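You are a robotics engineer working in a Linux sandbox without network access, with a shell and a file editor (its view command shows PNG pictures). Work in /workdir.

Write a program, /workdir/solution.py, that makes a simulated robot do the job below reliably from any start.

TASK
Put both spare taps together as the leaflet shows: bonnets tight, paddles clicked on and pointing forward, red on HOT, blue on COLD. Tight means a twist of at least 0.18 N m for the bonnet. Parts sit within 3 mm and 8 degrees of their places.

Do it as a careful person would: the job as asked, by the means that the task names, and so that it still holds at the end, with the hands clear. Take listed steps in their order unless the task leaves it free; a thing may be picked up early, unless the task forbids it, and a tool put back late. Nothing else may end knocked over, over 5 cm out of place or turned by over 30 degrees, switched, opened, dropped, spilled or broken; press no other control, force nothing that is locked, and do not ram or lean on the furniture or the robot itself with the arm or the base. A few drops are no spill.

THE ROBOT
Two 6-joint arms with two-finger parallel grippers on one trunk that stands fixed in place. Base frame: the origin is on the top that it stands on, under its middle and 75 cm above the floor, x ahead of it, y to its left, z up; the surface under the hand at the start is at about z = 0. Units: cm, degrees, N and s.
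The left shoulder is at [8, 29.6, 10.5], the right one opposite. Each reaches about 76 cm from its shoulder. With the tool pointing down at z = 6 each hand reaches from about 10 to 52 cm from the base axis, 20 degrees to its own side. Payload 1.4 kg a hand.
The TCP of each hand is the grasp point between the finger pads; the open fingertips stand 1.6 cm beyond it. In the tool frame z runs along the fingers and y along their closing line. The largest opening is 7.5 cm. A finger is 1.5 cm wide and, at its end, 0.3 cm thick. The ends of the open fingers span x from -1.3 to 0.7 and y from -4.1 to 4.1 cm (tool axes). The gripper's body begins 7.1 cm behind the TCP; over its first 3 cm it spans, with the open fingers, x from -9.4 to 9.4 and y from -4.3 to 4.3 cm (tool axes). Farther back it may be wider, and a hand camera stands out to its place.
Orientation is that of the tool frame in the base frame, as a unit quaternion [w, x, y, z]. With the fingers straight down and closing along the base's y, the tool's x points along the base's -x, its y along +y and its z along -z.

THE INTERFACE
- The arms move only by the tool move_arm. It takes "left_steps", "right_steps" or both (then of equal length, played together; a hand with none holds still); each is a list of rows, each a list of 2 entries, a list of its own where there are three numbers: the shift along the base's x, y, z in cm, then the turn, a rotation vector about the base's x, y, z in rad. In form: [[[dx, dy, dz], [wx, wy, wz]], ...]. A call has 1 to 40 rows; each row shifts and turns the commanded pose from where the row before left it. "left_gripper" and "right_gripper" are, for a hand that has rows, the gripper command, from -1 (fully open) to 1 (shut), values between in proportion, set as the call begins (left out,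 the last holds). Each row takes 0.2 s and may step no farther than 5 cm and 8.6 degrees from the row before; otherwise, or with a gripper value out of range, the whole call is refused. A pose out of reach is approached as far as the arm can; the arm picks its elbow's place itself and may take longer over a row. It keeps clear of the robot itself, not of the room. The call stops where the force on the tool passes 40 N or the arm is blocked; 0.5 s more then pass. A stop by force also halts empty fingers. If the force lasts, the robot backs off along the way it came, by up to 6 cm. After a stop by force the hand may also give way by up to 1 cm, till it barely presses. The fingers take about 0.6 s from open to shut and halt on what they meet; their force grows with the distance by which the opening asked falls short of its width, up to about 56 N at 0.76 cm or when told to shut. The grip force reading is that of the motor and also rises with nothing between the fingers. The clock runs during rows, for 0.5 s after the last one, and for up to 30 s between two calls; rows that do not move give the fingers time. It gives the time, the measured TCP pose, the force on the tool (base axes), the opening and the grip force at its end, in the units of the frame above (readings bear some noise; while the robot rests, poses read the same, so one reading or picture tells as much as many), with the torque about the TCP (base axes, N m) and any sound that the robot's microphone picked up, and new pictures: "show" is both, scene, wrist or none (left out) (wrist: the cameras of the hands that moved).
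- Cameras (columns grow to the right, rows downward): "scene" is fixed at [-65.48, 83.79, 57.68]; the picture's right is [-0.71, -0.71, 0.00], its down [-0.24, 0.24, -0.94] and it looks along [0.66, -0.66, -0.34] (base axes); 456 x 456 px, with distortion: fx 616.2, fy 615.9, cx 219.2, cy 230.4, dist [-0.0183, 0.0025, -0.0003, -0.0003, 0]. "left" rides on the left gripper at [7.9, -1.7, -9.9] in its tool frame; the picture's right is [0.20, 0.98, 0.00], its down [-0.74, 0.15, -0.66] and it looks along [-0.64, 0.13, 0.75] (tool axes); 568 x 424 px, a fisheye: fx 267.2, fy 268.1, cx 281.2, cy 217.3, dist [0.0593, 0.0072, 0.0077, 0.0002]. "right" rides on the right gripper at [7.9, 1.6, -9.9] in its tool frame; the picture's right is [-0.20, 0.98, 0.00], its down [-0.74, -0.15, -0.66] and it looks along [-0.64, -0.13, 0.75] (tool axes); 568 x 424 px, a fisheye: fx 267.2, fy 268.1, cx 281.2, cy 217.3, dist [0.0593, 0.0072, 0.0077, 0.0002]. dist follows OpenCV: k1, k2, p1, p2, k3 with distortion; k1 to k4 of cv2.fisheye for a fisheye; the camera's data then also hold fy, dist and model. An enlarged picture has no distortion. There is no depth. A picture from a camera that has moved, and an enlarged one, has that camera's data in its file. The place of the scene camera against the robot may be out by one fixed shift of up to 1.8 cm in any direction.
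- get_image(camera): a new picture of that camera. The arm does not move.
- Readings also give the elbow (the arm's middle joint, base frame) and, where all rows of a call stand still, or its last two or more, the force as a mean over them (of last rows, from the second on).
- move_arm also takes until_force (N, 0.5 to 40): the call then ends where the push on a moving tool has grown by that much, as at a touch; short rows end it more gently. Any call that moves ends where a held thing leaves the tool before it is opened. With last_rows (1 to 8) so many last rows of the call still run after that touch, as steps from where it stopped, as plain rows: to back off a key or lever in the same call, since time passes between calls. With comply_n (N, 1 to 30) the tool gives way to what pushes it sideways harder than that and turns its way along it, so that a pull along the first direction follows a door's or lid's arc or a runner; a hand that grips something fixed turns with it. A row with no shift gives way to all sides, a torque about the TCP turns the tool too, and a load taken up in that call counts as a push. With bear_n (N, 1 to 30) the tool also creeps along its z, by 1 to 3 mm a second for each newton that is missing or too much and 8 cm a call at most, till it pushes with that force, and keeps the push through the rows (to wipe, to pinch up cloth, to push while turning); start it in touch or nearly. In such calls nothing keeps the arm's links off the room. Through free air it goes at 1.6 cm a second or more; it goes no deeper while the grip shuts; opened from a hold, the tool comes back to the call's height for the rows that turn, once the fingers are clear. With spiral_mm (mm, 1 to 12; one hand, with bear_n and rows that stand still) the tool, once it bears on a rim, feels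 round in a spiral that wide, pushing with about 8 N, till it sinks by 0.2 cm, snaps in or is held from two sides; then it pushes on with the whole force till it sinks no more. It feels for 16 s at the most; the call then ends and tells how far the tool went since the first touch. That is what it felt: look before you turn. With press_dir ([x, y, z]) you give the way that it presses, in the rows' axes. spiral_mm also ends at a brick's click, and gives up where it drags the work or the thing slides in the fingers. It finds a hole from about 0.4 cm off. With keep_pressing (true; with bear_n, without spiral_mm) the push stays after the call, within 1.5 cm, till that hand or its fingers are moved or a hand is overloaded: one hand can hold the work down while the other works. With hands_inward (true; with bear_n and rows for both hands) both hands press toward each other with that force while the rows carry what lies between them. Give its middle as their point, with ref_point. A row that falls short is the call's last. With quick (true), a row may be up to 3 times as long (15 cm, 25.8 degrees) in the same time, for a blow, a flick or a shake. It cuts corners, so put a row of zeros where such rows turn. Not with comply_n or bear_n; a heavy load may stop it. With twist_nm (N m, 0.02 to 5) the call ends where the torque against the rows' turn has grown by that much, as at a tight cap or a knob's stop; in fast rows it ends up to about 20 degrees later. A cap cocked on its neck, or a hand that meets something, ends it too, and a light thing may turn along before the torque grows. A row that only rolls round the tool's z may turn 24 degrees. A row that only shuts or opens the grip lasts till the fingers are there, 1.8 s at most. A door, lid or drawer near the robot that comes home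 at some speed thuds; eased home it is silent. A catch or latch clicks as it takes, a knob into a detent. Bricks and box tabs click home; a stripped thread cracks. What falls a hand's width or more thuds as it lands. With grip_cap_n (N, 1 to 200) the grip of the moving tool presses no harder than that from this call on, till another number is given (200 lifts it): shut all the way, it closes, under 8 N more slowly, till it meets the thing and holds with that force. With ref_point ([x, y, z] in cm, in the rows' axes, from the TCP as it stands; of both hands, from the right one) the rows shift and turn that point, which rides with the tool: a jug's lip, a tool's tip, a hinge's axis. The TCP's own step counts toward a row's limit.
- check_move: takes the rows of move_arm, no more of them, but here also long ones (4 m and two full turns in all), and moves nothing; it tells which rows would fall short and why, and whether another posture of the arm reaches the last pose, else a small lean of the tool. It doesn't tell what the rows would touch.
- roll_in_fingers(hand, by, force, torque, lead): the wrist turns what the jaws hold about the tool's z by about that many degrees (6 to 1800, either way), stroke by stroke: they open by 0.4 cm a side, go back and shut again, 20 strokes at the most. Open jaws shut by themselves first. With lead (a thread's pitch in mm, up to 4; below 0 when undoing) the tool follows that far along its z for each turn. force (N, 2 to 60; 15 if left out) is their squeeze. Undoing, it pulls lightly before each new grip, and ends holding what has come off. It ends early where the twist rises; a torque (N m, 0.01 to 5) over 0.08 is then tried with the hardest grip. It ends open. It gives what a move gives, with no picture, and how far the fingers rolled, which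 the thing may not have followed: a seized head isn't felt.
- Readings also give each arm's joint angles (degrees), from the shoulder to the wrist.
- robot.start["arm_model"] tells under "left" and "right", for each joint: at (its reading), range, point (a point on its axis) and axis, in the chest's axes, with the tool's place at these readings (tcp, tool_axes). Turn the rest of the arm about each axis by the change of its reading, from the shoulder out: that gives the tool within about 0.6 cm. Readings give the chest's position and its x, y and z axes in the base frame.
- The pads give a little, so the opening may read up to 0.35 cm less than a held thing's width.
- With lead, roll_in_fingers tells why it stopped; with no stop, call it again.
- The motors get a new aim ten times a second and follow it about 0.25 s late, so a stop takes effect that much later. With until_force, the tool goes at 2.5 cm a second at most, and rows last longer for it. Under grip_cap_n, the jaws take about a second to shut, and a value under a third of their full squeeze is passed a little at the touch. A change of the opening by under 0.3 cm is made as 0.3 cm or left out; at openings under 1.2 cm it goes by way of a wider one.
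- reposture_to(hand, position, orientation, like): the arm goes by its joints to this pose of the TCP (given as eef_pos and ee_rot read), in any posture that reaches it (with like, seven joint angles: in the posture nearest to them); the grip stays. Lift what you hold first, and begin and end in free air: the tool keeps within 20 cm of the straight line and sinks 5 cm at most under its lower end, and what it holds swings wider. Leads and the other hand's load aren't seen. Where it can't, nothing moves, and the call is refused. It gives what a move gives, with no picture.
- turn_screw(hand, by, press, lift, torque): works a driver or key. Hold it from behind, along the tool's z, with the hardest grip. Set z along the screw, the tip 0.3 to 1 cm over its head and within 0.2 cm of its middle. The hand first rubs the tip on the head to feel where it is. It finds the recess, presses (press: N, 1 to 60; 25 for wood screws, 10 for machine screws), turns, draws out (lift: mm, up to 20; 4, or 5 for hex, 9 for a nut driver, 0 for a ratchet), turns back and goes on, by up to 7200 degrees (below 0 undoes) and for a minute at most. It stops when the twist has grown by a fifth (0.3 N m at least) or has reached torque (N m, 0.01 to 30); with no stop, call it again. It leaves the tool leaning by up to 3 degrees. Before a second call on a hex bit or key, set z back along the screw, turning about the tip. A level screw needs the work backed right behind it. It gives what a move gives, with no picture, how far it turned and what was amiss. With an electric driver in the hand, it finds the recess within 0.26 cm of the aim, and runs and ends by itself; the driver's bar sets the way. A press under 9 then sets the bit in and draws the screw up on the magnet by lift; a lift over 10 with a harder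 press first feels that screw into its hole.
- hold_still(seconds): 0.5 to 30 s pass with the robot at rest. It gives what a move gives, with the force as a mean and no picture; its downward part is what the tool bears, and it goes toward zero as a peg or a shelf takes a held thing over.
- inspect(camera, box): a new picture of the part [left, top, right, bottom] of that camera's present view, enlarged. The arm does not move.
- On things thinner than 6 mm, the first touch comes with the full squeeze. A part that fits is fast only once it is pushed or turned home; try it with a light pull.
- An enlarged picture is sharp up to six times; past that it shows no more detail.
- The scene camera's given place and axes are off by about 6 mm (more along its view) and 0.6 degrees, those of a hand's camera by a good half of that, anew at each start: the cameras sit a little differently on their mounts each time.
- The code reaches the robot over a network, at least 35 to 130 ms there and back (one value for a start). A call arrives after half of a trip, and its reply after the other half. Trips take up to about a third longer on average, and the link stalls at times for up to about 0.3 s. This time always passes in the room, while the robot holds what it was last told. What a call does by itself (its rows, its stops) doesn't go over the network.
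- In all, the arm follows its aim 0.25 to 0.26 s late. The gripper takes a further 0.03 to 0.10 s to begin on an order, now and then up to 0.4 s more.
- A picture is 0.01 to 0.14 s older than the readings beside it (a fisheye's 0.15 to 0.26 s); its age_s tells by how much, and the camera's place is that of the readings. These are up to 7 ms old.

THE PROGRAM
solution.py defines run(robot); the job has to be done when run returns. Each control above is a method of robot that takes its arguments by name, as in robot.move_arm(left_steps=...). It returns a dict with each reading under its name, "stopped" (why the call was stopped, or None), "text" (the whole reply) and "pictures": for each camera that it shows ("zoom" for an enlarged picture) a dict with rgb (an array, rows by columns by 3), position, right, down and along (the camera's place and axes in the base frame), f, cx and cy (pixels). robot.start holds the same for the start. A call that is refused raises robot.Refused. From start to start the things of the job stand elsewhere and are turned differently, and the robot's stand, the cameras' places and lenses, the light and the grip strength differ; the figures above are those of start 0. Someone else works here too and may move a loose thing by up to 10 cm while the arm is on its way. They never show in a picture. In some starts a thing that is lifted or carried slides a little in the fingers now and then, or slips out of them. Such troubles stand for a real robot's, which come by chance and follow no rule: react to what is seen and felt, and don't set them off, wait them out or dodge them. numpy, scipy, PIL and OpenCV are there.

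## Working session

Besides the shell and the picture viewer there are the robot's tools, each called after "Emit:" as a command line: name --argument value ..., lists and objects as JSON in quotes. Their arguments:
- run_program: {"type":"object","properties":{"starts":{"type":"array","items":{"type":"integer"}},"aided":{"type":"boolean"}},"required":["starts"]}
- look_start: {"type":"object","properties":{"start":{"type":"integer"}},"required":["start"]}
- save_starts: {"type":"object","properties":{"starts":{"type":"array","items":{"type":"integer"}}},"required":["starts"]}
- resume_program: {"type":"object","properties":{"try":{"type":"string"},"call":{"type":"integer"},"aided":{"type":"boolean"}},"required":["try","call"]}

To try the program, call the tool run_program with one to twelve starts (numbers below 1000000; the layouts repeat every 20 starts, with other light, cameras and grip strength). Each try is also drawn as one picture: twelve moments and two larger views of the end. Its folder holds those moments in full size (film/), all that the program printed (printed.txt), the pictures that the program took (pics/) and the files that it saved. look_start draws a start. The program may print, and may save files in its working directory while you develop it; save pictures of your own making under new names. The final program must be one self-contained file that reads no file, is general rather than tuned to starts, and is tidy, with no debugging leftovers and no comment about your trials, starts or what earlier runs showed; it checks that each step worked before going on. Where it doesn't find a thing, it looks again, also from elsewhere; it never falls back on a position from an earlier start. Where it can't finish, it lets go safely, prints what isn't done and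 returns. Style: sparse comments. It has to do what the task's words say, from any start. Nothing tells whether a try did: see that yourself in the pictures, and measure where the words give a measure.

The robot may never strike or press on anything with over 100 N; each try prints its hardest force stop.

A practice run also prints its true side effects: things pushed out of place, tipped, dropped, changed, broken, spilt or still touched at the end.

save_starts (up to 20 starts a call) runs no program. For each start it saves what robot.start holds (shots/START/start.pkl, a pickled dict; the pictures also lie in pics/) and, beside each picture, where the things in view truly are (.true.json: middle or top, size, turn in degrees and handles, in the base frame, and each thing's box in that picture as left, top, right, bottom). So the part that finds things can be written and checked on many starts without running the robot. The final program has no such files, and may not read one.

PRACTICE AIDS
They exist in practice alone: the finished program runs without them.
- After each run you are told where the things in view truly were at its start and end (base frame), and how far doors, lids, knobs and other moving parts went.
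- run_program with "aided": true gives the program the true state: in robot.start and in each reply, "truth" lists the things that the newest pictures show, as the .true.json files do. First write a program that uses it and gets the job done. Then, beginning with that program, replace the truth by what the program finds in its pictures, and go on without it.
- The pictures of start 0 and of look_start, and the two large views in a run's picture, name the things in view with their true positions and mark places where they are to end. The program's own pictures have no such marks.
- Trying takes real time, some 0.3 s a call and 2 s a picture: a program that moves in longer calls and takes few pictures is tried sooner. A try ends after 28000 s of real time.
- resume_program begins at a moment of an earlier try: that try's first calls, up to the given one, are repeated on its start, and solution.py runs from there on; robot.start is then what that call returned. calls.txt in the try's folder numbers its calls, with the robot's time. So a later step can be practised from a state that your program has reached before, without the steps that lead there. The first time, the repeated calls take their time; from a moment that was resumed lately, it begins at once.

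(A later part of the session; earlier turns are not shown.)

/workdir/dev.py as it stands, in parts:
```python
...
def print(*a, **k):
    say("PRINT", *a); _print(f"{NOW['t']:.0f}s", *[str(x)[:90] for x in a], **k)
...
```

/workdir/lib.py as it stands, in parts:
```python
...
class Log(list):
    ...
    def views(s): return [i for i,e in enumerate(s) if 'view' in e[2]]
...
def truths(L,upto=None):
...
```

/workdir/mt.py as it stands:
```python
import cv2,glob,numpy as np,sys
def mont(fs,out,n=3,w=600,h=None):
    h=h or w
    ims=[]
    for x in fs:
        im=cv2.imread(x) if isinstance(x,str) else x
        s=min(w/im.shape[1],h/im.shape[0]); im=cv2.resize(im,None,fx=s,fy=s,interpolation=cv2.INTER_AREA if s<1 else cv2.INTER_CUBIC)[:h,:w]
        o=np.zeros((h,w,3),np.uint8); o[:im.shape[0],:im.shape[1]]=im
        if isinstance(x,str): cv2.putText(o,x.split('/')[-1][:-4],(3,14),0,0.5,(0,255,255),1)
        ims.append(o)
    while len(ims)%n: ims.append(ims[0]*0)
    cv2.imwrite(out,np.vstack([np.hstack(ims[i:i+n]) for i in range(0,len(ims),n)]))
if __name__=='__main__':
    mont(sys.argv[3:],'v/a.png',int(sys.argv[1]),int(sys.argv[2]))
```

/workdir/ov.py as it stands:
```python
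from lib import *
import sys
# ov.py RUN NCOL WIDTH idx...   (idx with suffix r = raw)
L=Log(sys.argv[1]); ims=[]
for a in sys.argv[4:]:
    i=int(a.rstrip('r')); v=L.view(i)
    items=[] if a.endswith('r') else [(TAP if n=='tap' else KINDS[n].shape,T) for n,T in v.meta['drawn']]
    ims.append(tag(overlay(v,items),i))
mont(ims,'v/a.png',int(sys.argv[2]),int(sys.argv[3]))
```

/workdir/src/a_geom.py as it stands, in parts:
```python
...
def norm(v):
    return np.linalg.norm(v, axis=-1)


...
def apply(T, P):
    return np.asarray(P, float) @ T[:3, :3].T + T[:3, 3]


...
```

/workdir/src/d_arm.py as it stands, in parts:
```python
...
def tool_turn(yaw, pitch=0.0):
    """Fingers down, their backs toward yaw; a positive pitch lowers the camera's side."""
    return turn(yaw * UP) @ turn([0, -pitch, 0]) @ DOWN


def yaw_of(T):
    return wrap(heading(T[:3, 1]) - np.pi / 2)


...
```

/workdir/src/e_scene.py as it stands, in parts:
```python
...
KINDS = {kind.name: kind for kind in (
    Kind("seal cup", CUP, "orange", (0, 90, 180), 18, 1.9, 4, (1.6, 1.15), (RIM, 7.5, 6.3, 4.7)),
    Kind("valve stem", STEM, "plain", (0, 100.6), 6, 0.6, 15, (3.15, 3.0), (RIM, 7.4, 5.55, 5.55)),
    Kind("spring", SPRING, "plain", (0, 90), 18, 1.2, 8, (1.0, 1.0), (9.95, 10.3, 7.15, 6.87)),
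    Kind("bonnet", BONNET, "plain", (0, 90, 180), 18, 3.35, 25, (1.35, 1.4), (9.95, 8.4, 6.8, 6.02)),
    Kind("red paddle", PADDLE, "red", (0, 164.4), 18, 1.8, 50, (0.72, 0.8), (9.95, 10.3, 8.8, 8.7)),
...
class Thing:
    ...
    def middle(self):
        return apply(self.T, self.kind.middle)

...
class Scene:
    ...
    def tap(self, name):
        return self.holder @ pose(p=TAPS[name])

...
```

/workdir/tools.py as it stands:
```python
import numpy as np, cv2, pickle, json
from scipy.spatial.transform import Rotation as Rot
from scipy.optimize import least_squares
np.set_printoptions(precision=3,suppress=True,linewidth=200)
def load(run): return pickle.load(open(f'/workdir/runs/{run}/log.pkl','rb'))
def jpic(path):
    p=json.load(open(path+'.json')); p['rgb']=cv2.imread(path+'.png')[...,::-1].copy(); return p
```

```bash
cd /workdir; grep -v "board\|  sight\|  map" runs/019_start201/trace.txt | cut -c1-210 | sed -n 1,95p
```

```text
[-1 c0 0s] ==== insist calibrate []
[24 c24 38s] ==== insist g [8]
[45 c45 67s] ==== insist fit ['seal cup']
[46 c46 67s]  choose left cost 0.0 G [17.83  9.92  3.23] yaw -59 pitch -0  seal cup [17.83  9.92  1.53] lean 0 yaw 0 sc 0.84
[52 c52 78s]   relocate 52 seal cup [17.87  9.91  1.54] lean 0 yaw 0 sc 0.92 [ 0.13 -0.01  0.05]
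[52 c52 78s]  choose left cost 0.0 G [17.87  9.91  3.23] yaw -59 pitch -0  seal cup [17.87  9.91  1.54] lean 0 yaw 0 sc 0.89
[54 c54 80s]   relocate 54 seal cup [17.94  9.89  1.51] lean 0 yaw 0 sc 0.92 [ 0.64 -0.15 -0.24]
[55 c55 82s]   lower left -0.01 z 3.20 F [-0.9, -0.1, -0.2]
[56 c56 85s]   close 1.46 7.50 F [0.6, 0.3, 3.4]
[57 c57 85s]   held 57 True 0.78 open 1.46 mid [-0.11  0.03  1.67] moved [-0.93  0.3  -0.16] [-0.78  0.07 -0.29]
[58 c58 87s]  insert left cost 0.1 G [28.06  6.89  9.03] yaw -47 pitch 0 HOT
[61 c61 90s]   held 61 True 0.80 open 1.46 mid [-0.1   0.03  1.78] moved [0.07 0.03 1.08] [-0.06 -0.51 -0.1 ]
[61 c61 90s]   tap 61 HOT moved [0.52 0.31 0.32] part [-1.2  -0.73 91.84] lean [-0.85  0.68]
[64 c64 94s]   held 64 True 0.81 open 1.46 mid [-0.1   0.03  1.78] moved [-0.  0. -0.] [ 0. -0. -0.]
[64 c64 94s]   tap 64 HOT moved [ 0.02 -0.39  0.21] part [-0.19  0.32 74.6 ] lean [0.23 0.22]
[65 c65 96s]   stop/heard: stopped in row 2 (left hand): the force on the tool changed by as much None
[66 c66 98s]   stop/heard: stopped in row 1 (left hand): the force on the tool changed by as much None
[66 c66 98s]   lower left 0.31 z 9.27 F [-0.1, 0.3, -0.8]
[67 c67 98s]   held 67 True 0.77 open 1.50 mid [-0.04  0.02  1.72] moved [ 0.56 -0.13 -0.57] [0.52 5.2  0.36]
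[70 c70 102s]   tap 70 HOT moved [-0.58 -0.85  0.82] part None lean None
[70 c70 102s]   on_tap 70 (array([0.03, 0.03, 4.68]), 0.85, 'lean', 0, 'yaw', 0.0)
[70 c70 102s] ==== insist fit ['seal cup']
[71 c71 102s]  choose right cost 0.8 G [ 16.93 -15.47   3.24] yaw 53 pitch -0  seal cup [ 16.93 -15.47   1.55] lean 0 yaw 0 sc 0.88
[78 c78 112s]   relocate 78 seal cup [ 16.96 -15.44   1.52] lean 0 yaw 0 sc 0.92 [ 0.14  0.09 -0.3 ]
[79 c79 112s]  choose right cost 0.8 G [ 16.96 -15.44   3.22] yaw 53 pitch -0  seal cup [ 16.96 -15.44   1.52] lean 0 yaw 0 sc 0.88
[81 c81 114s]   relocate 81 seal cup [ 16.98 -15.36   1.57] lean 0 yaw -0 sc 0.91 [0.17 0.83 0.49]
[82 c82 116s]   lower left 0.07 z 3.34 F [-0.4, -0.2, 0.1]
[83 c83 119s]   close 1.66 3.00 F [-0.3, -0.6, -0.3]
[84 c84 119s]   held 84 True 0.76 open 1.66 mid [-0.06 -0.02  1.76] moved [-0.51 -0.24 -0.04] [ 0.12  0.32 -0.16]
[85 c85 121s]  insert right cost 0.5 G [28.05 -3.23  9.12] yaw 50 pitch 0 COLD
[89 c89 124s]   held 89 True 0.76 open 1.66 mid [-0.06 -0.02  1.76] moved [ 0. -0. -0.] [-0.  0.  0.]
[89 c89 124s]   tap 89 COLD moved [0.11 0.33 0.16] part [ 1.96 -0.35 89.33] lean [-0.12 -0.02]
[92 c92 128s]   held 92 True 0.76 open 1.66 mid [-0.06 -0.02  1.76] moved [ 0.  0. -0.] [-0. -0.  0.]
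[92 c92 128s]   tap 92 COLD moved [-0.85  1.55  0.36] part [ 0.84 -1.13 74.61] lean [-0.12 -0.01]
[94 c94 130s]   held 94 True 0.75 open 1.66 mid [-0.06 -0.02  1.76] moved [ 0. -0. -0.] [ 0. -0.  0.]
[94 c94 130s]   tap 94 COLD moved [-0.27  0.4   0.45] part [-0.   -0.23 74.5 ] lean [-0.12 -0.02]
[95 c95 132s]   stop/heard: stopped in row 2 (right hand): the force on the tool changed by as muc None
[96 c96 133s]   lower left 0.31 z 9.27 F [0.4, 1.2, 2.8]
[97 c97 133s]   held 97 True 0.50 open 1.68 mid [ 0.15 -0.01  1.39] moved [ 2.17  0.09 -3.7 ] [ 0.12 20.34 -0.17]
[97 c97 133s] PRINT the seal cup did not go onto the COLD tap; trying again
[97 c97 133s]  recover
[99 c99 137s]  insert right cost 3.3 G [27.95 -3.5   8.71] yaw 65 pitch 21 COLD
[102 c102 140s]   held 102 True 0.67 open 1.66 mid [ 0.17 -0.    1.38] moved [ 0.12  0.14 -0.09] [-0.17  4.62  0.18]
[102 c102 140s]   tap 102 COLD moved [0.01 0.02 0.07] part [-2.26 -2.81 90.66] lean [2.52 4.62]
[106 c106 145s]   held 106 True 0.56 open 1.66 mid [ 0.17 -0.    1.38] moved [-0.  0. -0.] [ 0. -0.  0.]
[106 c106 145s]   tap 106 COLD moved [-0.85 -0.11 -0.78] part [ 0.99 -0.63 76.33] lean [-0.14 -0.37]
[108 c108 147s]   held 108 True 0.60 open 1.66 mid [0.16 0.01 1.39] moved [-0.08  0.09  0.02] [-0.14 -0.03  0.13]
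[108 c108 147s]   tap 108 COLD moved [-0.87  0.77 -0.51] part [-0.7  -2.24 74.39] lean [0.34 0.02]
[110 c110 149s]   held 110 True 0.62 open 1.66 mid [0.16 0.01 1.39] moved [ 0. -0.  0.] [0. 0. 0.]
[110 c110 149s]   tap 110 COLD moved [ 0.    0.08 -0.62] part [-1.7  -1.51 74.49] lean [ 0.43 -0.08]
[112 c112 150s]   held 112 True 0.59 open 1.66 mid [0.16 0.01 1.39] moved [ 0. -0.  0.] [-0. -0.  0.]
[112 c112 150s]   tap 112 COLD moved [ 0.09  0.01 -0.45] part [-0.19 -1.48 74.67] lean [-0.06  0.27]
[113 c113 153s]   lower left 0.02 z 8.99 F [0.3, 0.0, 0.9]
[114 c114 153s]   held 114 True 0.56 open 1.66 mid [0.16 0.01 1.39] moved [ 0.06 -0.01  0.05] [0.13 1.29 0.07]
[114 c114 153s] PRINT the seal cup did not go onto the COLD tap; trying again
[114 c114 153s]  recover
[116 c116 157s]  put_down right cost 3.4 G [ 24.89 -13.42   2.87] yaw 30 pitch 27 
[120 c120 161s]   held 120 True 0.61 open 1.66 mid [0.16 0.01 1.39] moved [ 0.  0. -0.] [0. 0. 0.]
[121 c121 166s]   stop/heard: stopped in row 3 (right hand): the force on the tool changed by as muc None
[121 c121 166s]   lower left 0.19 z 2.91 F [-0.8, -0.2, 1.8]
[123 c123 170s]  choose right cost 1.5 G [ 25.29 -13.18   3.25] yaw 56 pitch -0  seal cup [ 25.29 -13.18   1.55] lean 0 yaw 30 sc 1.00
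[127 c127 173s]   relocate 127 seal cup [ 25.42 -13.25   1.53] lean 0 yaw -0 sc 0.93 [ 0.03  0.08 -0.17]
[127 c127 173s]  choose right cost 1.4 G [ 25.42 -13.25   3.22] yaw 56 pitch -0  seal cup [ 25.42 -13.25   1.53] lean 0 yaw -0 sc 0.88
[129 c129 176s]   relocate 129 seal cup [ 25.49 -13.24   1.53] lean 0 yaw -0 sc 0.92 [0.74 0.11 0.07]
[130 c130 178s]   lower left -0.01 z 3.22 F [-1.1, 0.6, 1.0]
[131 c131 181s]   close 1.63 3.20 F [0.1, 0.0, 0.0]
[132 c132 181s]   held 132 True 0.69 open 1.63 mid [-0.22 -0.03  1.67] moved [-2.1  -0.28 -0.19] [ 0.05 -0.13 -0.01]
[133 c133 183s]  insert right cost 0.8 G [27.99 -3.37  9.03] yaw 65 pitch -0 COLD
[136 c136 186s]   held 136 True 0.63 open 1.63 mid [-0.22 -0.03  1.67] moved [0. 0. 0.] [-0.  0.  0.]
[136 c136 186s]   tap 136 COLD moved [0.04 0.27 0.24] part [ 0.27 -1.39 91.86] lean [-0.45 -0.36]
[139 c139 189s]   held 139 True 0.62 open 1.63 mid [-0.22 -0.03  1.67] moved [-0. -0.  0.] [-0. -0.  0.]
[139 c139 189s]   tap 139 COLD moved [-0.07  0.6   0.29] part [ 0.08 -0.46 74.64] lean [0.12 0.27]
[140 c140 192s]   stop/heard: stopped in row 2 (right hand): the force on the tool changed by as muc None
[141 c141 193s]   stop/heard: stopped in row 1 (right hand): the force on the tool changed by as muc None
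[141 c141 193s]   lower left 0.29 z 9.15 F [0.0, 0.0, -0.5]
[142 c142 193s]   held 142 True 0.49 open 1.63 mid [-0.14 -0.02  1.4 ] moved [ 0.85  0.09 -2.69] [ 0.11 10.03 -0.34]
[142 c142 193s] PRINT the seal cup did not go onto the COLD tap; trying again
[142 c142 193s]  recover
[144 c144 197s]  insert right cost 3.3 G [27.94 -3.52  8.71] yaw 65 pitch 10 COLD
[147 c147 199s]   held 147 True 0.71 open 1.63 mid [-0.13 -0.01  1.4 ] moved [ 0.06  0.06 -0.04] [-0.16  2.96  0.04]
[147 c147 199s]   tap 147 COLD moved [0.06 0.17 0.11] part [-2.91 -3.13 89.7 ] lean [1.56 3.45]
[151 c151 204s]   held 151 True 0.72 open 1.63 mid [-0.13 -0.01  1.4 ] moved [ 0.  0. -0.] [ 0. -0. -0.]
[151 c151 204s]   tap 151 COLD moved [-0.12 -0.15  0.18] part [-1.28 -2.72 74.55] lean [-0.08  0.03]
[153 c153 206s]   held 153 True 0.70 open 1.63 mid [-0.13 -0.01  1.4 ] moved [ 0. -0. -0.] [-0. -0. -0.]
[153 c153 206s]   tap 153 COLD moved [-0.05 -0.02 -0.14] part [-1.04 -1.91 75.25] lean [ 0.13 -0.09]
[154 c154 208s]   lower left 0.20 z 9.13 F [-0.4, 1.5, 2.1]
[155 c155 208s]   held 155 True 0.71 open 1.63 mid [-0.13 -0.01  1.39] moved [-0.02  0.02 -0.03] [ 0.07  0.57 -0.01]
[155 c155 208s] PRINT the seal cup did not go onto the COLD tap; trying again
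[155 c155 208s]  recover
[157 c157 213s]  insert right cost 3.7 G [27.91 -3.6   8.68] yaw 65 pitch 13 COLD
[160 c160 214s]   held 160 True 0.72 open 1.63 mid [-0.13 -0.01  1.39] moved [-0. -0. -0.] [-0. -0. -0.]
[160 c160 214s]   tap 160 COLD moved [-0.    0.01  0.3 ] part [ 0.57  1.04 92.17] lean [-0.01  0.25]
[163 c163 218s]   held 163 True 0.72 open 1.63 mid [-0.13 -0.01  1.39] moved [ 0. -0.  0.] [-0.  0. -0.]
[163 c163 218s]   tap 163 COLD moved [0.23 0.34 0.29] part [ 1.12  1.41 74.74] lean [-0.23 -0.01]
[164 c164 220s]   lower left 0.17 z 9.11 F [0.1, 0.5, 0.6]
```

```bash
cd /workdir; cat t21.py; cat t28.py; rm -f v/a.png; python3 ov.py 019_start201 4 420 64 67 94 97 139 142 153 155
```

```text
from lib import *
import sys
np.set_printoptions(precision=1,suppress=True,linewidth=200)
L=Log(sys.argv[1])
if len(sys.argv)>2: print(L[int(sys.argv[2])][2]['truth']); sys.exit()
for i in L.views():
    m=L[i][2]['view']; d=dict(m['drawn'])
    if 'tap' in d and m['held']:
        k=m['held'][0]; t=L[i][2].get('truth') or []
        if isinstance(t,dict): t=sum((v['things'] if isinstance(v,dict) else v for v in t.values()),[])
        T=d.get(k,m['tool']@m['held'][1]); mid=apply(T,KINDS[k].middle); tap=d['tap']
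        c=min((x for x in t if x['name']==k),key=lambda x:norm(np.array(x['centre'])-mid),default=None)
        if c is None or mid[2]-KINDS[k].middle[2]>KINDS[k].aim+.5: continue
        hy=[x for x in truths(L)['tap holder']][0]['centre']
        ax=np.array([hy[0]-.215,hy[1]+5*np.sign(tap[1,3]-hy[1]),0])
        true=np.array(c['centre'])-ax; est=mid-tap[:3,3]
        R=tool_turn(yaw_of(m['tool']))
        print(i,k,m['arm'],'est',est*10,'true',true*10,'est-true in tool',(est-true)@R*10,'tilt',c.get('tilt'),'est',round(angle(T[:3,2],UP)/DEG,1),[(x['name'],np.array(x['centre'])-ax,x.get('tilt')) for x in t if x is not c and norm((np.array(x['centre'])-ax)[:2])<1 and x['name']=='valve stem'])
from t26 import *
import types
E={}; ims=[]
for run in sys.argv[2:]:
    L,out=replay(run); last=None; held=None
    for i,v,B,board,truth,bx in out:
        m=v.meta; d=dict(m['drawn'])
        if not m['held']:
            if bx[2]-bx[0]<150 and len(m['drawn'])==1 and m['drawn'][0][0]!='tap' and m['drawn'][0][1][2,3]<3:
                k,T=m['drawn'][0]; old=scene_of(m['state']); sc=scene_of(dict(m['state'],place=np.r_[board[:2,3],heading(board[:3,0])],things=[]))
                T0=board@inv(old.board)@T; th=Thing(KINDS[k],KINDS[k].resting(T0[:3,:3],sc.grounded(apply(T0,KINDS[k].middle))))
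                last=relocate(v,sc,th,.5) or th; held=None
            continue
        k=m['held'][0]
        if k not in d or len([1 for n,_ in m['drawn'] if n!='tap'])>1 or bx[2]-bx[0]>215 or norm((inv(m['tool'])@d[k])[:3,3])>6: continue
        lifted=held is not None
        if not lifted:
            H=m['held'][1].copy(); p=apply(inv(v.tool),last.middle)-apply(H,KINDS[k].middle); held=Thing(KINDS[k],shifted(H,p*[1,0,1]))
        arm=types.SimpleNamespace(pose=v.tool,held=held,opening=m['opening']); b=held.T.copy()
        ok=find_held(v,arm,lifted); mid=held.middle
        c=min((x for x in truth if x['name']==k),key=lambda x:norm(np.array(x['centre'])-apply(B@v.tool,mid)),default=None)
        if c is None: continue
        t=apply(inv(B@v.tool),c['centre']); ch=not np.allclose(b,held.T)
        if ch or not ok or sys.argv[1]=='v':
            print(i,k[:6],m['arm'][0],ok,'z %.0f p %.0f'%(v.tool[2,3],pitch_of(v.tool)/DEG),'sc %.2f'%held.score,'moved',(mid-apply(b,KINDS[k].middle))*10,'| est-true',(mid-t)*10,'tilt %.0f'%(angle((v.tool@held.T)[:3,2],UP)/DEG),c['tilt'])
        E.setdefault(k,[]).append((mid-t)*10)
for k,e in E.items(): print(k,len(e),np.mean(e,0),np.std(e,0))
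```

View /workdir/v/a.png

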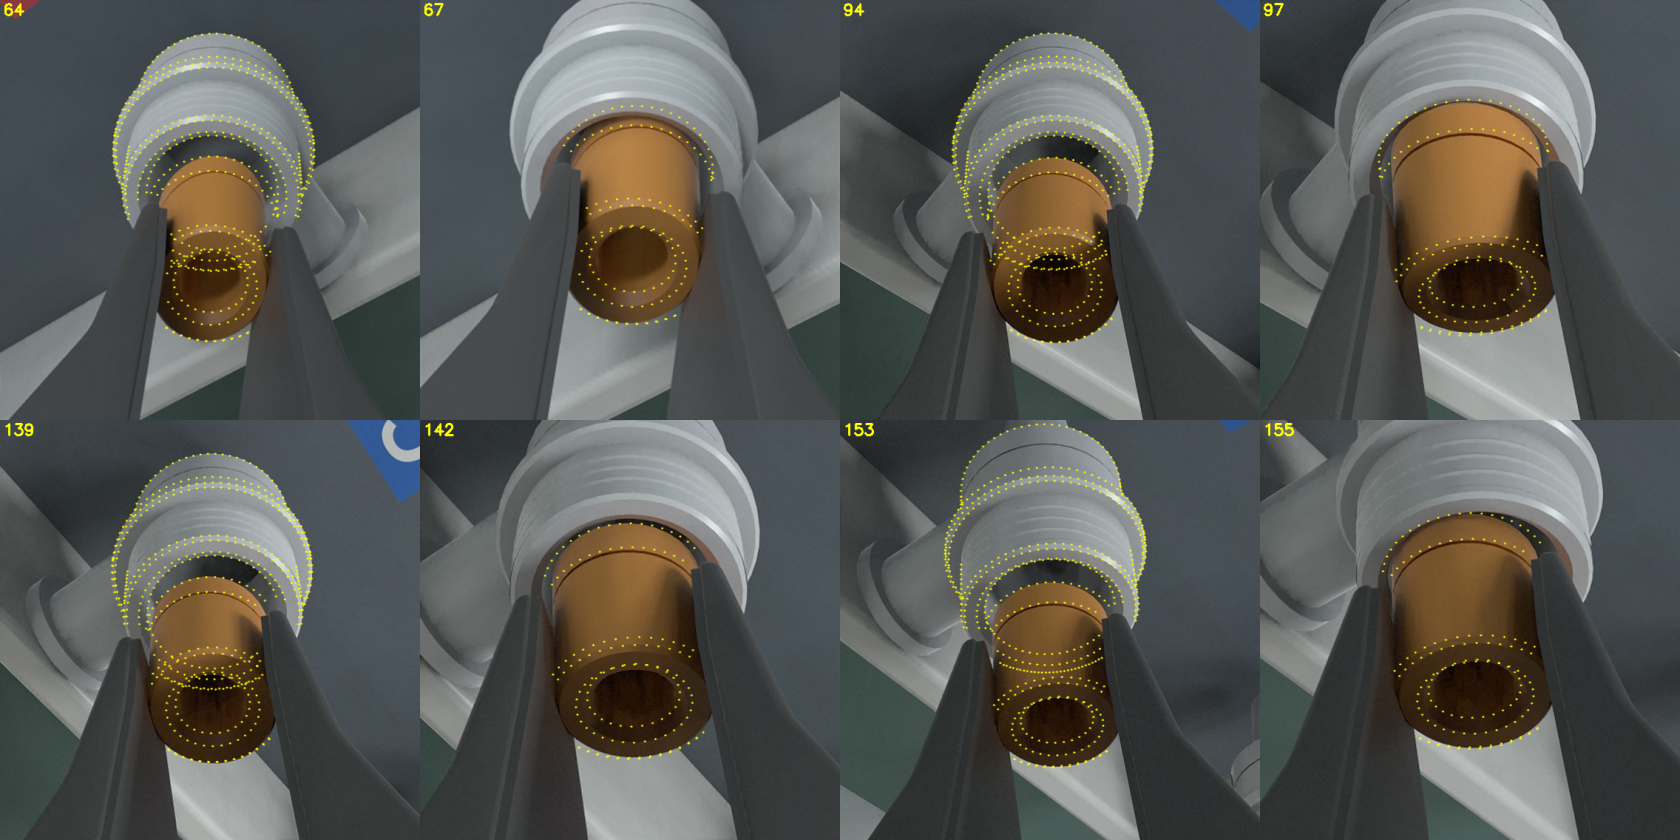

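```bash
cd /workdir; for s in 200 201 202 204 206 212 214 218; do echo == $s; python3 t21.py 019_start$s | grep "seal cup" | cut -c1-150; done 2>&1 | head -120
```

```text
== 200
68 seal cup left est [-0.2  0.4 85.2] true [-0.9  1.  86. ] est-true in tool [-0.9  0.   0.8] tilt 0 est 0.2 []
99 seal cup right est [ 0.2 -0.  86.6] true [-0.9 -1.  88. ] est-true in tool [-1.3 -0.5  1.4] tilt 0 est 0.2 []
== 201
64 seal cup left est [-0.1  0.4 85.1] true [-0.9  1.  86. ] est-true in tool [-0.9  0.1  0.9] tilt 1 est 0.3 []
92 seal cup right est [ 0.8 -1.1 85.2] true [ 0.2 -2.  85. ] est-true in tool [-1.1  0.  -0.2] tilt 0 est 0.1 []
94 seal cup right est [-0.  -0.2 85. ] true [-0.9 -1.  85. ] est-true in tool [-1.1 -0.1 -0. ] tilt 0 est 0.1 []
106 seal cup right est [ 1.  -0.7 86.9] true [ 1.1  0.  86. ] est-true in tool [ 0.7 -0.1 -0.9] tilt 1 est 0.4 []
108 seal cup right est [-0.6 -2.2 84.9] true [ 0.2 -2.  84. ] est-true in tool [ 0.5  0.6 -0.9] tilt 1 est 0.3 []
110 seal cup right est [-1.6 -1.5 85. ] true [-0.9 -1.  84. ] est-true in tool [ 0.8  0.5 -1. ] tilt 1 est 0.4 []
112 seal cup right est [-0.2 -1.4 85.2] true [ 0.2 -1.  84. ] est-true in tool [ 0.5  0.1 -1.2] tilt 0 est 0.3 []
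139 seal cup right est [ 0.1 -0.4 85.2] true [-0.9 -2.  87. ] est-true in tool [-1.8 -0.2  1.8] tilt 1 est 0.3 []
151 seal cup right est [-1.3 -2.7 85.1] true [-1.8 -3.  85. ] est-true in tool [-0.5 -0.4 -0.1] tilt 0 est 0.1 []
153 seal cup right est [-1.  -1.9 85.8] true [-1.8 -3.  86. ] est-true in tool [-1.3 -0.3  0.2] tilt 0 est 0.2 []
163 seal cup right est [ 1.1  1.4 85.3] true [ 1.1  1.  85. ] est-true in tool [-0.3  0.2 -0.3] tilt 0 est 0.2 []
191 seal cup right est [ 0.5  0.4 86.3] true [ 0.2  0.  87. ] est-true in tool [-0.6 -0.2  0.7] tilt 0 est 0.1 []
193 seal cup right est [ 0.3  0.1 86.1] true [ 0.2 -1.  87. ] est-true in tool [-1.1  0.4  0.9] tilt 0 est 0.1 []
221 seal cup right est [-0.1 -0.7 83.7] true [ 0.2 -2.  84. ] est-true in tool [-1.3 -0.2  0.3] tilt 1 est 0.4 []
223 seal cup right est [-0.3  0.7 85.3] true [ 0.2  0.  86. ] est-true in tool [-0.9  0.2  0.7] tilt 0 est 0.4 []
225 seal cup right est [-0.3  0.8 85.3] true [ 0.2  0.  86. ] est-true in tool [-0.9  0.1  0.7] tilt 0 est 0.3 []
227 seal cup right est [ 0.5  0.6 86.8] true [ 1.1 -1.  87. ] est-true in tool [-1.7  0.   0.2] tilt 0 est 0.2 []
237 seal cup right est [-0.2 -1.2 85.4] true [ 0.2 -1.  84. ] est-true in tool [ 0.4  0.2 -1.4] tilt 0 est 0.4 []
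239 seal cup right est [ 0.5 -1.8 85.3] true [ 0.2 -2.  84. ] est-true in tool [-0.3 -0.2 -1.3] tilt 0 est 0.2 []
241 seal cup right est [ 0.3 -2.2 85.4] true [ 0.2 -2.  85. ] est-true in tool [ 0.1 -0.2 -0.4] tilt 0 est 0.2 []
243 seal cup right est [-0.8 -2.5 84.7] true [-0.9 -2.  84. ] est-true in tool [ 0.3 -0.4 -0.7] tilt 0 est 0.1 []
253 seal cup right est [ 1.4  0.8 85.4] true [ 1.1  1.  84. ] est-true in tool [ 0.1 -0.3 -1.4] tilt 0 est 0.2 []
255 seal cup right est [ 0.9  0.9 85.3] true [ 1.1  1.  84. ] est-true in tool [ 0.2  0.3 -1.3] tilt 0 est 0.2 []
257 seal cup right est [ 0.5  3.4 86.8] true [ 0.2  3.  86. ] est-true in tool [-0.4 -0.2 -0.8] tilt 0 est 0.3 []
259 seal cup right est [-1.1  1.4 84.9] true [-0.9  1.  84. ] est-true in tool [-0.3  0.3 -0.9] tilt 0 est 0.2 []
288 seal cup right est [-1.   0.8 85.4] true [-0.9  0.  86. ] est-true in tool [-0.8  0.3  0.6] tilt 0 est 0.0 []
290 seal cup right est [ 0.1  1.5 86.6] true [ 0.2  0.  87. ] est-true in tool [-1.5  0.3  0.4] tilt 0 est 0.0 []
292 seal cup right est [-0.9 -1.1 85.1] true [-0.9 -2.  86. ] est-true in tool [-0.9  0.2  0.9] tilt 1 est 0.3 []
294 seal cup right est [-0.6 -1.3 85.1] true [-0.9 -2.  86. ] est-true in tool [-0.7 -0.2  0.9] tilt 1 est 0.3 []
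308 seal cup right est [-0.3 -2.4 85.6] true [-0.9 -3.  85. ] est-true in tool [-0.8  0.1 -0.6] tilt 0 est 0.1 []
310 seal cup right est [-1.2 -1.3 85.6] true [-1.8 -2.  85. ] est-true in tool [-0.9  0.2 -0.6] tilt 0 est 0.1 []
319 seal cup right est [ 0.4  1.1 84.7] true [ 0.2  1.  84. ] est-true in tool [-0.3 -0.1 -0.7] tilt 1 est 0.3 []
== 202
64 seal cup right est [-0.1 -0.4 85.4] true [-0.9 -1.  86. ] est-true in tool [-1.   0.   0.6] tilt 0 est 0.5 []
88 seal cup right est [-1.   0.3 85.3] true [-1.8  0.  86. ] est-true in tool [-0.8 -0.5  0.7] tilt 0 est 0.2 []
90 seal cup right est [-0.3  0.9 84.5] true [-0.9  0.  85. ] est-true in tool [-1.1  0.2  0.5] tilt 0 est 0.2 []
92 seal cup right est [ 0.3  1.5 86.5] true [-0.9  1.  87. ] est-true in tool [-1.1 -0.5  0.5] tilt 0 est 0.4 []
94 seal cup right est [-0.   0.8 85.7] true [-0.9  0.  87. ] est-true in tool [-1.1 -0.1  1.3] tilt 0 est 0.2 []
123 seal cup right est [ 0.2 -0.5 84.2] true [-0.9 -1.  86. ] est-true in tool [-0.9 -0.7  1.8] tilt 1 est 0.2 []
133 seal cup right est [-0.4 -1.5 85.7] true [-0.9 -2.  85. ] est-true in tool [-0.6 -0.2 -0.7] tilt 0 est 0.1 []
== 204
73 seal cup right est [-0.4 -0.7 86.8] true [-1.8 -1.  88. ] est-true in tool [-1.3 -0.7  1.2] tilt 0 est 0.7 []
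75 seal cup right est [ 0.8  0.1 83.8] true [-0.9  0.  85. ] est-true in tool [-1.4 -1.   1.2] tilt 1 est 0.4 []
77 seal cup right est [ 1.2 -0.1 84.4] true [ 0.2 -1.  85. ] est-true in tool [-1.4  0.1  0.6] tilt 0 est 0.2 []
79 seal cup right est [ 1.2 -0.1 85.4] true [ 0.2 -1.  86. ] est-true in tool [-1.4  0.1  0.6] tilt 0 est 0.1 []
92 seal cup right est [ 0.8  0.2 86.2] true [ 1.1  0.  85. ] est-true in tool [ 0.2  0.4 -1.2] tilt 1 est 0.3 []
94 seal cup right est [-0.8 -1.1 84.9] true [-0.9 -1.  84. ] est-true in tool [ 0.  -0.1 -0.9] tilt 1 est 0.2 []
103 seal cup right est [ 1.3  0.6 85.2] true [ 1.1  0.  84. ] est-true in tool [-0.5  0.4 -1.2] tilt 0 est 0.2 []
131 seal cup right est [-0.1 -0.1 86. ] true [ 0.2  0.  87. ] est-true in tool [0.2 0.2 1. ] tilt 0 est 0.0 []
155 seal cup right est [ 0.1  0.8 83.7] true [-0.9  0.  84. ] est-true in tool [-1.2 -0.3  0.3] tilt 0 est 0.0 []
157 seal cup right est [ 0.1  0.3 85.8] true [-0.9 -1.  86. ] est-true in tool [-1.6  0.1  0.2] tilt 0 est 0.3 []
185 seal cup right est [-0.4 -0.2 85.4] true [-1.8 -1.  86. ] est-true in tool [-1.7 -0.2  0.6] tilt 1 est 0.3 []
== 206
78 seal cup right est [ 0.7  0.  84.5] true [-0.9 -1.  86. ] est-true in tool [-1.8 -0.1  1.5] tilt 1 est 0.1 []
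80 seal cup right est [ 0.8  0.2 84.9] true [-0.9 -1.  86. ] est-true in tool [-2.  -0.1  1.1] tilt 1 est 0.1 []
82 seal cup right est [ 0.8  0.2 85.2] true [-0.9 -1.  86. ] est-true in tool [-2.  -0.   0.8] tilt 1 est 0.1 []
115 seal cup right est [-0.6 -0.2 85.5] true [-1.8 -1.  86. ] est-true in tool [-1.5 -0.1  0.5] tilt 1 est 0.2 []
117 seal cup right est [ 0.1  0.8 85.5] true [-0.9  0.  86. ] est-true in tool [-1.2  0.1  0.5] tilt 1 est 0.4 []
119 seal cup right est [ 0.1  0.7 85.5] true [-0.9  0.  86. ] est-true in tool [-1.2 -0.   0.5] tilt 1 est 0.4 []
143 seal cup right est [ 0.  -0.  85.9] true [ 0.2  0.  85. ] est-true in tool [ 0.1  0.1 -0.9] tilt 0 est 0.3 []
== 212
70 seal cup right est [ 0.3 -0.  84.9] true [-1.8 -1.  87. ] est-true in tool [-2.4 -0.1  2.1] tilt 1 est 0.2 []
104 seal cup right est [-0.1 -0.8 85.4] true [-1.8 -1.  87. ] est-true in tool [-1.7 -0.7  1.6] tilt 1 est 0.1 []
106 seal cup right est [-0.1 -0.8 85.3] true [-1.8 -1.  87. ] est-true in tool [-1.6 -0.7  1.7] tilt 1 est 0.1 []
108 seal cup right est [ 0.4 -0.2 85.5] true [-0.9 -1.  87. ] est-true in tool [-1.5  0.1  1.5] tilt 1 est 0.1 []
118 seal cup right est [-1.3 -1.2 85.6] true [-1.8 -2.  85. ] est-true in tool [-0.9  0.5 -0.6] tilt 0 est 0.1 []
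127 seal cup right est [ 1.6  1.  86.2] true [ 1.1  0.  86. ] est-true in tool [-1.   0.4 -0.2] tilt 0 est 0.1 []
129 seal cup right est [ 1.3  0.7 84.9] true [ 0.2  0.  85. ] est-true in tool [-1.4 -0.3  0.1] tilt 0 est 0.2 []
156 seal cup right est [-0.8 -0.4 86.5] true [-1.8 -1.  87. ] est-true in tool [-1.1 -0.3  0.5] tilt 1 est 0.3 []
158 seal cup right est [-0.3  0.  85.1] true [-1.8 -1.  86. ] est-true in tool [-1.8 -0.3  0.9] tilt 1 est 0.3 []
== 214
81 seal cup right est [-0.8 -0.3 85.8] true [-1.8  0.  86. ] est-true in tool [-1.  -0.4  0.2] tilt 1 est 0.4 []
83 seal cup right est [-0.  -0.6 84.8] true [-0.9  0.  85. ] est-true in tool [-0.8 -0.7  0.2] tilt 1 est 0.5 []
113 seal cup right est [ 0.1  0.1 87. ] true [-0.9  0.  87. ] est-true in tool [-0.9 -0.3 -0. ] tilt 0 est 0.2 []
== 218
77 seal cup left est [ 1.   0.9 84.3] true [ 0.2  1.  85. ] est-true in tool [-0.8  0.4  0.7] tilt 0 est 0.2 []
79 seal cup left est [ 2.4  0.1 86.2] true [ 1.1  1.  87. ] est-true in tool [-1.5 -0.1  0.8] tilt 0 est 0.2 []
81 seal cup left est [-0.1  0.7 84.8] true [-0.9  1.  86. ] est-true in tool [-0.8  0.1  1.2] tilt 0 est 0.1 []
110 seal cup left est [-0.4  0.7 85.9] true [-0.9  1.  86. ] est-true in tool [-0.6  0.1  0.1] tilt 0 est 0.1 []
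112 seal cup left est [-0.3  0.6 85.9] true [-0.9  1.  86. ] est-true in tool [-0.6  0.2  0.1] tilt 0 est 0.0 []
114 seal cup left est [ 0.1  0.2 86. ] true [-0.9  1.  86. ] est-true in tool [-1.2  0.1  0. ] tilt 0 est 0.1 []
143 seal cup left est [-0.3  1.3 85.4] true [-0.9  2.  86. ] est-true in tool [-0.9 -0.3  0.6] tilt 0 est 0.2 []
145 seal cup left est [ 1.3 -0.4 86.4] true [ 0.2  0.  87. ] est-true in tool [-1.2  0.2  0.6] tilt 0 est 0.5 []
147 seal cup left est [ 1.1 -1.1 85.6] true [ 0.2 -1.  86. ] est-true in tool [-0.9  0.4  0.4] tilt 0 est 0.2 []
149 seal cup left est [ 0.5 -0.9 85.2] true [ 0.2 -1.  85. ] est-true in tool [-0.2  0.3 -0.2] tilt 0 est 0.2 []
160 seal cup left est [-0.3  1.7 84.2] true [ 0.2  2.  83. ] est-true in tool [ 0.  -0.6 -1.2] tilt 1 est 0.3 []
162 seal cup left est [ 0.1  1.1 85.1] true [ 0.2  1.  84. ] est-true in tool [ 0.1  0.  -1.1] tilt 1 est 0.2 []
164 seal cup left est [-1.3  0.3 85.1] true [-0.9  0.  84. ] est-true in tool [ 0.5 -0.2 -1.1] tilt 1 est 0.2 []
166 seal cup left est [-1.1  0.1 85.2] true [-0.9  0.  84. ] est-true in tool [ 0.2 -0.1 -1.2] tilt 1 est 0.2 []
177 seal cup left est [ 1.6 -1.  85.4] true [ 2.1 -1.  84. ] est-true in tool [ 0.4 -0.3 -1.4] tilt 0 est 0.1 []
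206 seal cup left est [-1.1  0.3 85.8] true [-1.8  0.  86. ] est-true in tool [-0.7  0.6  0.2] tilt 0 est 0.2 []
208 seal cup left est [-1.1  0.4 85.9] true [-1.8  0.  86. ] est-true in tool [-0.6  0.6  0.1] tilt 0 est 0.2 []
210 seal cup left est [ 1.1 -0.8 85.5] true [ 0.2 -1.  86. ] est-true in tool [-0.9  0.5  0.5] tilt 0 est 0.1 []
212 seal cup left est [ 1.2 -0.9 85.5] true [ 0.2 -1.  86. ] est-true in tool [-1.   0.4  0.5] tilt 0 est 0.1 []
224 seal cup left est [-1.7  0.1 85.1] true [-2.9  0.  85. ] est-true in tool [-1.1  0.4 -0.1] tilt 0 est 0.2 []
235 seal cup left est [ 1.3 -1.  85.8] true [ 1.1 -1.  86. ] est-true in tool [-0.1  0.1  0.2] tilt 0 est 0.3 []
237 seal cup left est [ 3.1 -1.4 85.5] true [ 2.1 -1.  85. ] est-true in tool [-1.1 -0.1 -0.5] tilt 0 est 0.1 []
239 seal cup left est [ 2.   0.3 86. ] true [ 1.1  0.  86. ] est-true in tool [-0.8  0.5 -0. ] tilt 1 est 0.2 []
241 seal cup left est [ 1.3  0.7 86. ] true [ 0.2  1.  86. ] est-true in tool [-1.2  0.1 -0. ] tilt 1 est 0.0 []
269 seal cup left est [-0.6 -0.6 84.3] true [-0.9 -1.  84. ] est-true in tool [-0.4  0.2 -0.3] tilt 0 est 0.3 []
271 seal cup left est [-0.  -0.6 85.2] true [ 0.2 -1.  85. ] est-true in tool [-0.1  0.5 -0.2] tilt 0 est 0.1 []
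```

```bash
cd /workdir; rm -f v/a.png; python3 ov.py 019_start201 3 600 54r 57r 57 81r 84r 84; grep -h "close" runs/019_start*/trace.txt | awk '$5>1.3 && $5<1.95 && $6<12 {print $5,$6}' | tr '\n' ';'
```

```text
1.71 2.90;1.67 3.30;1.46 7.50;1.66 3.00;1.63 3.20;1.68 2.70;1.63 2.40;1.44 6.80;1.44 8.50;1.64 3.30;1.68 2.90;1.62 2.80;1.68 2.20;1.65 3.90;1.55 5.30;1.66 2.90;1.44 8.40;1.69 2.50;1.64 3.00;1.64 3.50;1.46 7.90;1.64 2.70;1.50 6.80;1.69 1.90;1.63 3.40;1.67 2.80;1.47 8.00;1.67 2.40;
```

View /workdir/v/a.png

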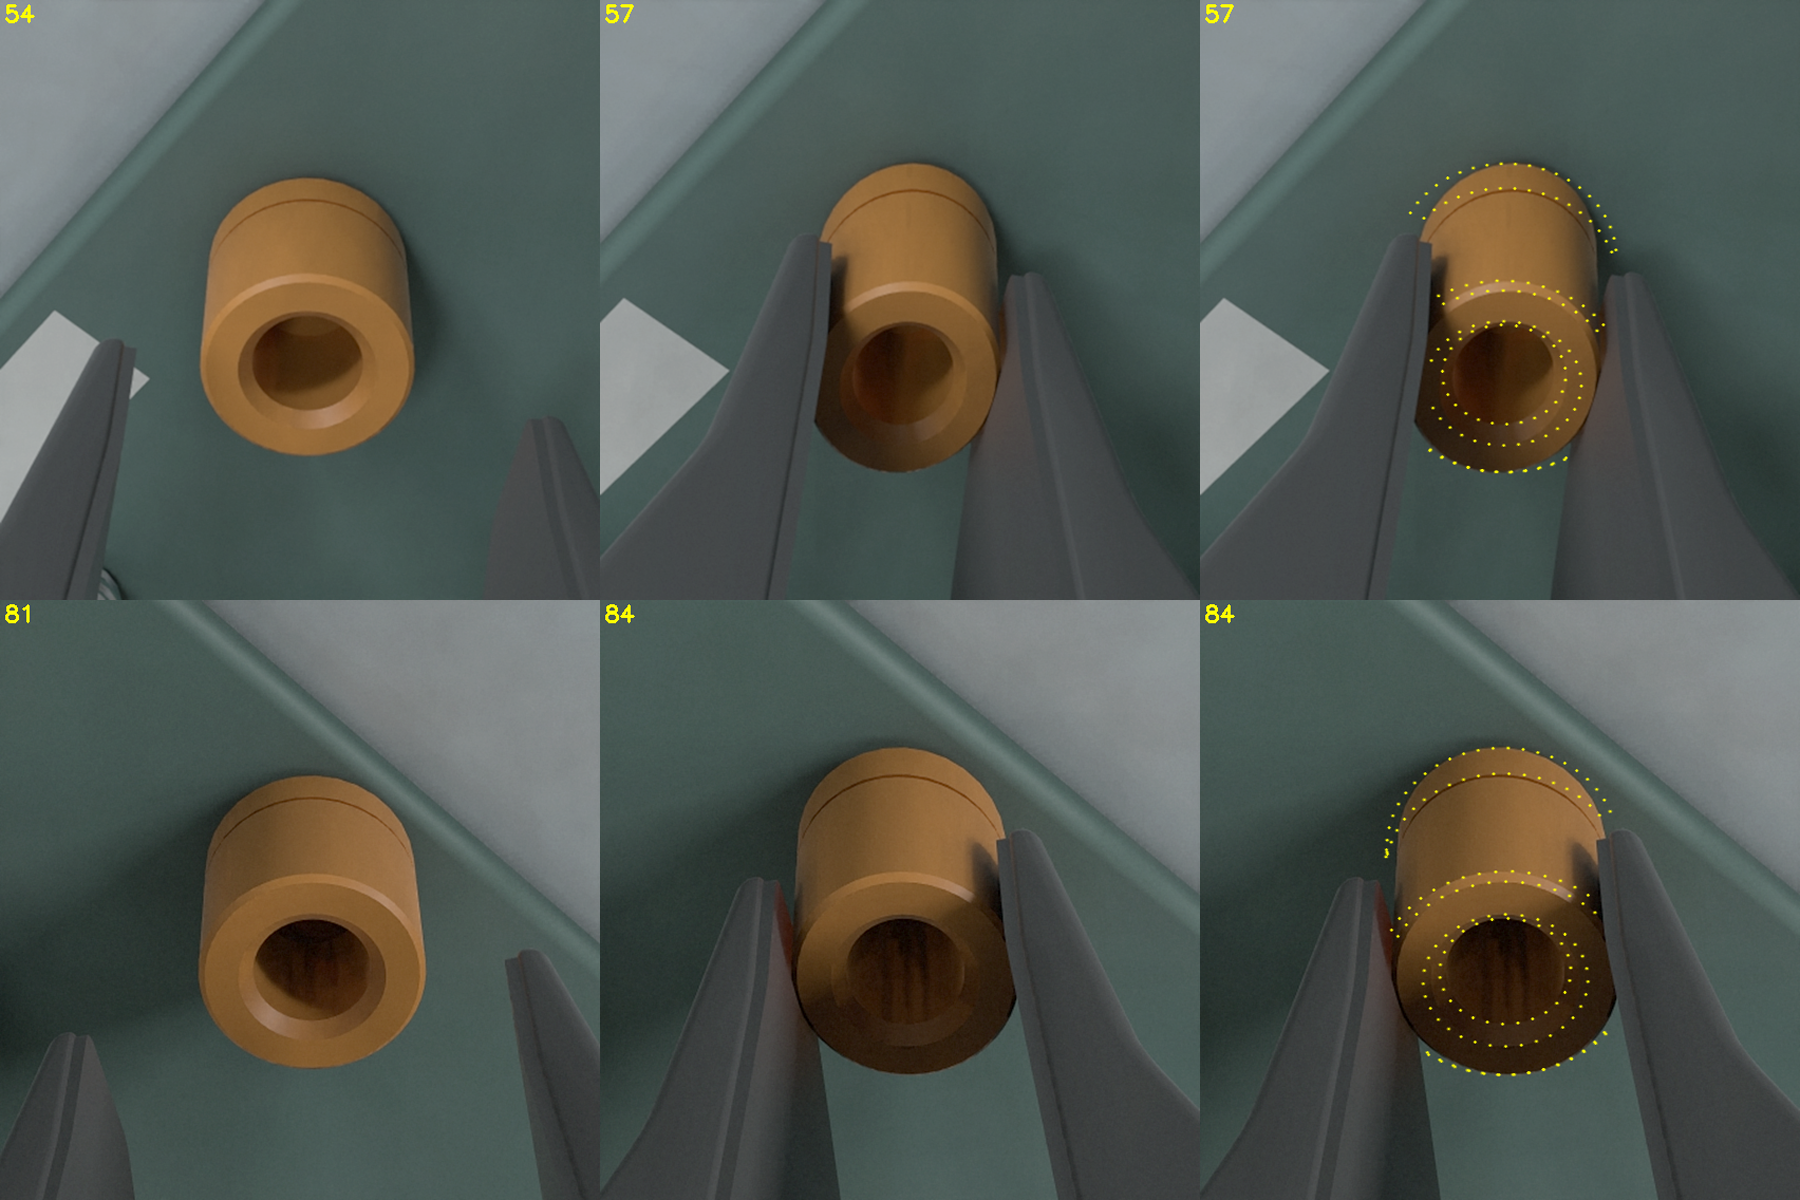

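```bash
cd /workdir; cat > t32.py <<'E'
from lib import *
import sys
np.set_printoptions(precision=1,suppress=True,linewidth=200)
E={}
for run in sys.argv[1:]:
  L=Log(run); TR=truths(L); hy=TR['tap holder'][0]['centre']; seen=set(); n=0
  for i in L.views():
    m=L[i][2]['view']; d=dict(m['drawn'])
    if not m['held']: n+=1; continue
    if 'tap' in d:
        k=m['held'][0]; t=L[i][2].get('truth') or []
        if isinstance(t,dict): t=sum((v['things'] if isinstance(v,dict) else v for v in t.values()),[])
        T=d.get(k,m['tool']@m['held'][1]); mid=apply(T,KINDS[k].middle); tap=d['tap']
        c=min((x for x in t if x['name']==k),key=lambda x:norm(np.array(x['centre'])-mid),default=None)
        if c is None or (mid[2]-KINDS[k].middle[2]>KINDS[k].aim+.5 and KINDS[k].round): continue
        ax=np.array([hy[0]-.215,hy[1]+5*np.sign(tap[1,3]-m['state']['place'][1]),0])
        true=np.array(c['centre'])-ax; est=mid-tap[:3,3]
        R=tool_turn(yaw_of(m['tool']))
        if n in seen: continue
        seen.add(n)
        e=np.r_[(est-true)@R*10, tap[2,3]*10,(mid[2]-c['centre'][2])*10]
        E.setdefault(k[-6:],[]).append(e); 
for k,e in E.items():
    e=np.array(e); print(k,len(e),'mean',e.mean(0),'sd',e.std(0)); print('   x',e[:,0]); print('   tapz',e[:,3]); print('   partz',e[:,4])
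E
timeout 500 python3 t32.py 019_start20{0,1,2,4,6} 019_start21{2,4,8}
```

```text
al cup 28 mean [-1.  -0.1  0.7  0.2 -0.5] sd [0.6 0.3 0.7 0.3 0.8]
   x [-0.9 -1.3 -0.9 -1.1 -1.8 -0.6 -1.3 -0.8 -1.  -0.8 -0.9 -1.3  0.2 -1.2 -1.7 -1.8 -1.5  0.1 -2.4 -1.7 -1.1 -1.  -0.9 -0.8 -0.6 -0.9 -0.7 -0.4]
   tapz [-0.2 -0.3  0.2  0.4  0.3 -0.   0.6  0.4  0.2  0.6  0.7 -0.1 -0.3  0.5  0.1  0.1  0.  -0.2 -0.3  0.   0.2 -0.3  0.   0.1  0.5  0.2  0.3  0.5]
   partz [-1.  -1.7 -0.6  0.5 -1.5 -0.7  0.3 -0.2 -0.4 -0.1 -1.1 -1.2 -1.3  0.1 -0.5 -1.4 -0.4  0.7 -2.4 -1.6 -0.3 -0.5  0.  -0.6  0.4 -0.4  0.1  0.9]
e stem 14 mean [-0.6 -0.  -0.4  0.1  0.5] sd [0.8 0.2 1.1 0.3 1.2]
   x [-0.7 -0.3 -0.3  0.3 -0.8 -0.5 -0.6 -0.1 -0.7 -1.1 -0.5 -2.7 -1.   0.9]
   tapz [-0.1  0.2  0.3  0.7  0.1 -0.   0.2 -0.2  0.1 -0.  -0.4 -0.1  0.4  0.3]
   partz [-0.1  1.1  1.4  1.5  0.3  0.1  0.7  0.1  0.1  0.  -0.4 -1.8  0.7  3.9]
spring 14 mean [-1.2  0.2  1.7  0.2 -1.5] sd [0.9 0.3 1.1 0.3 1.2]
   x [-0.9 -1.4 -0.5 -3.   0.3 -0.9 -0.3  0.1 -1.9 -2.4 -2.1 -0.7 -1.2 -1.5]
   tapz [-0.2  0.2  0.1  0.6  0.2  0.4  0.   0.5  0.  -0.2  0.1  0.4  0.1  0.7]
   partz [-2.5 -2.3 -2.2 -1.2  1.7 -0.7 -0.8 -0.1 -1.8 -2.6 -2.4 -2.  -1.6 -2.1]
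bonnet 14 mean [-0.8  0.1  0.7  0.3 -0.3] sd [0.6 0.3 0.8 0.3 0.9]
   x [-0.1 -0.4 -1.  -1.1 -0.9 -1.9 -1.6 -1.  -1.4 -1.  -0.4 -0.7 -0.1  0.5]
   tapz [ 0.5  0.6  0.3  0.2  0.3  0.7  0.1  0.6 -0.4  0.1  0.4  0.1  0.4  0.5]
   partz [ 0.5  0.  -1.7 -0.6 -0.8 -0.  -1.7  0.5 -1.1 -1.2 -0.4 -0.7  0.5  1.7]
paddle 11 mean [-1.4 -0.2  1.8  0.3 -1.5] sd [0.8 0.5 0.8 0.2 0.8]
   x [-1.1 -3.2 -1.1 -1.  -1.9 -0.7 -1.9 -1.8 -1.6 -1.4  0.3]
   tapz [ 0.5  0.1 -0.1  0.4  0.3  0.5  0.5  0.4  0.1  0.2  0.3]
   partz [-1.5 -2.7 -2.1 -1.  -2.1 -0.7 -1.5 -2.4 -0.2 -1.3 -0.4]
```

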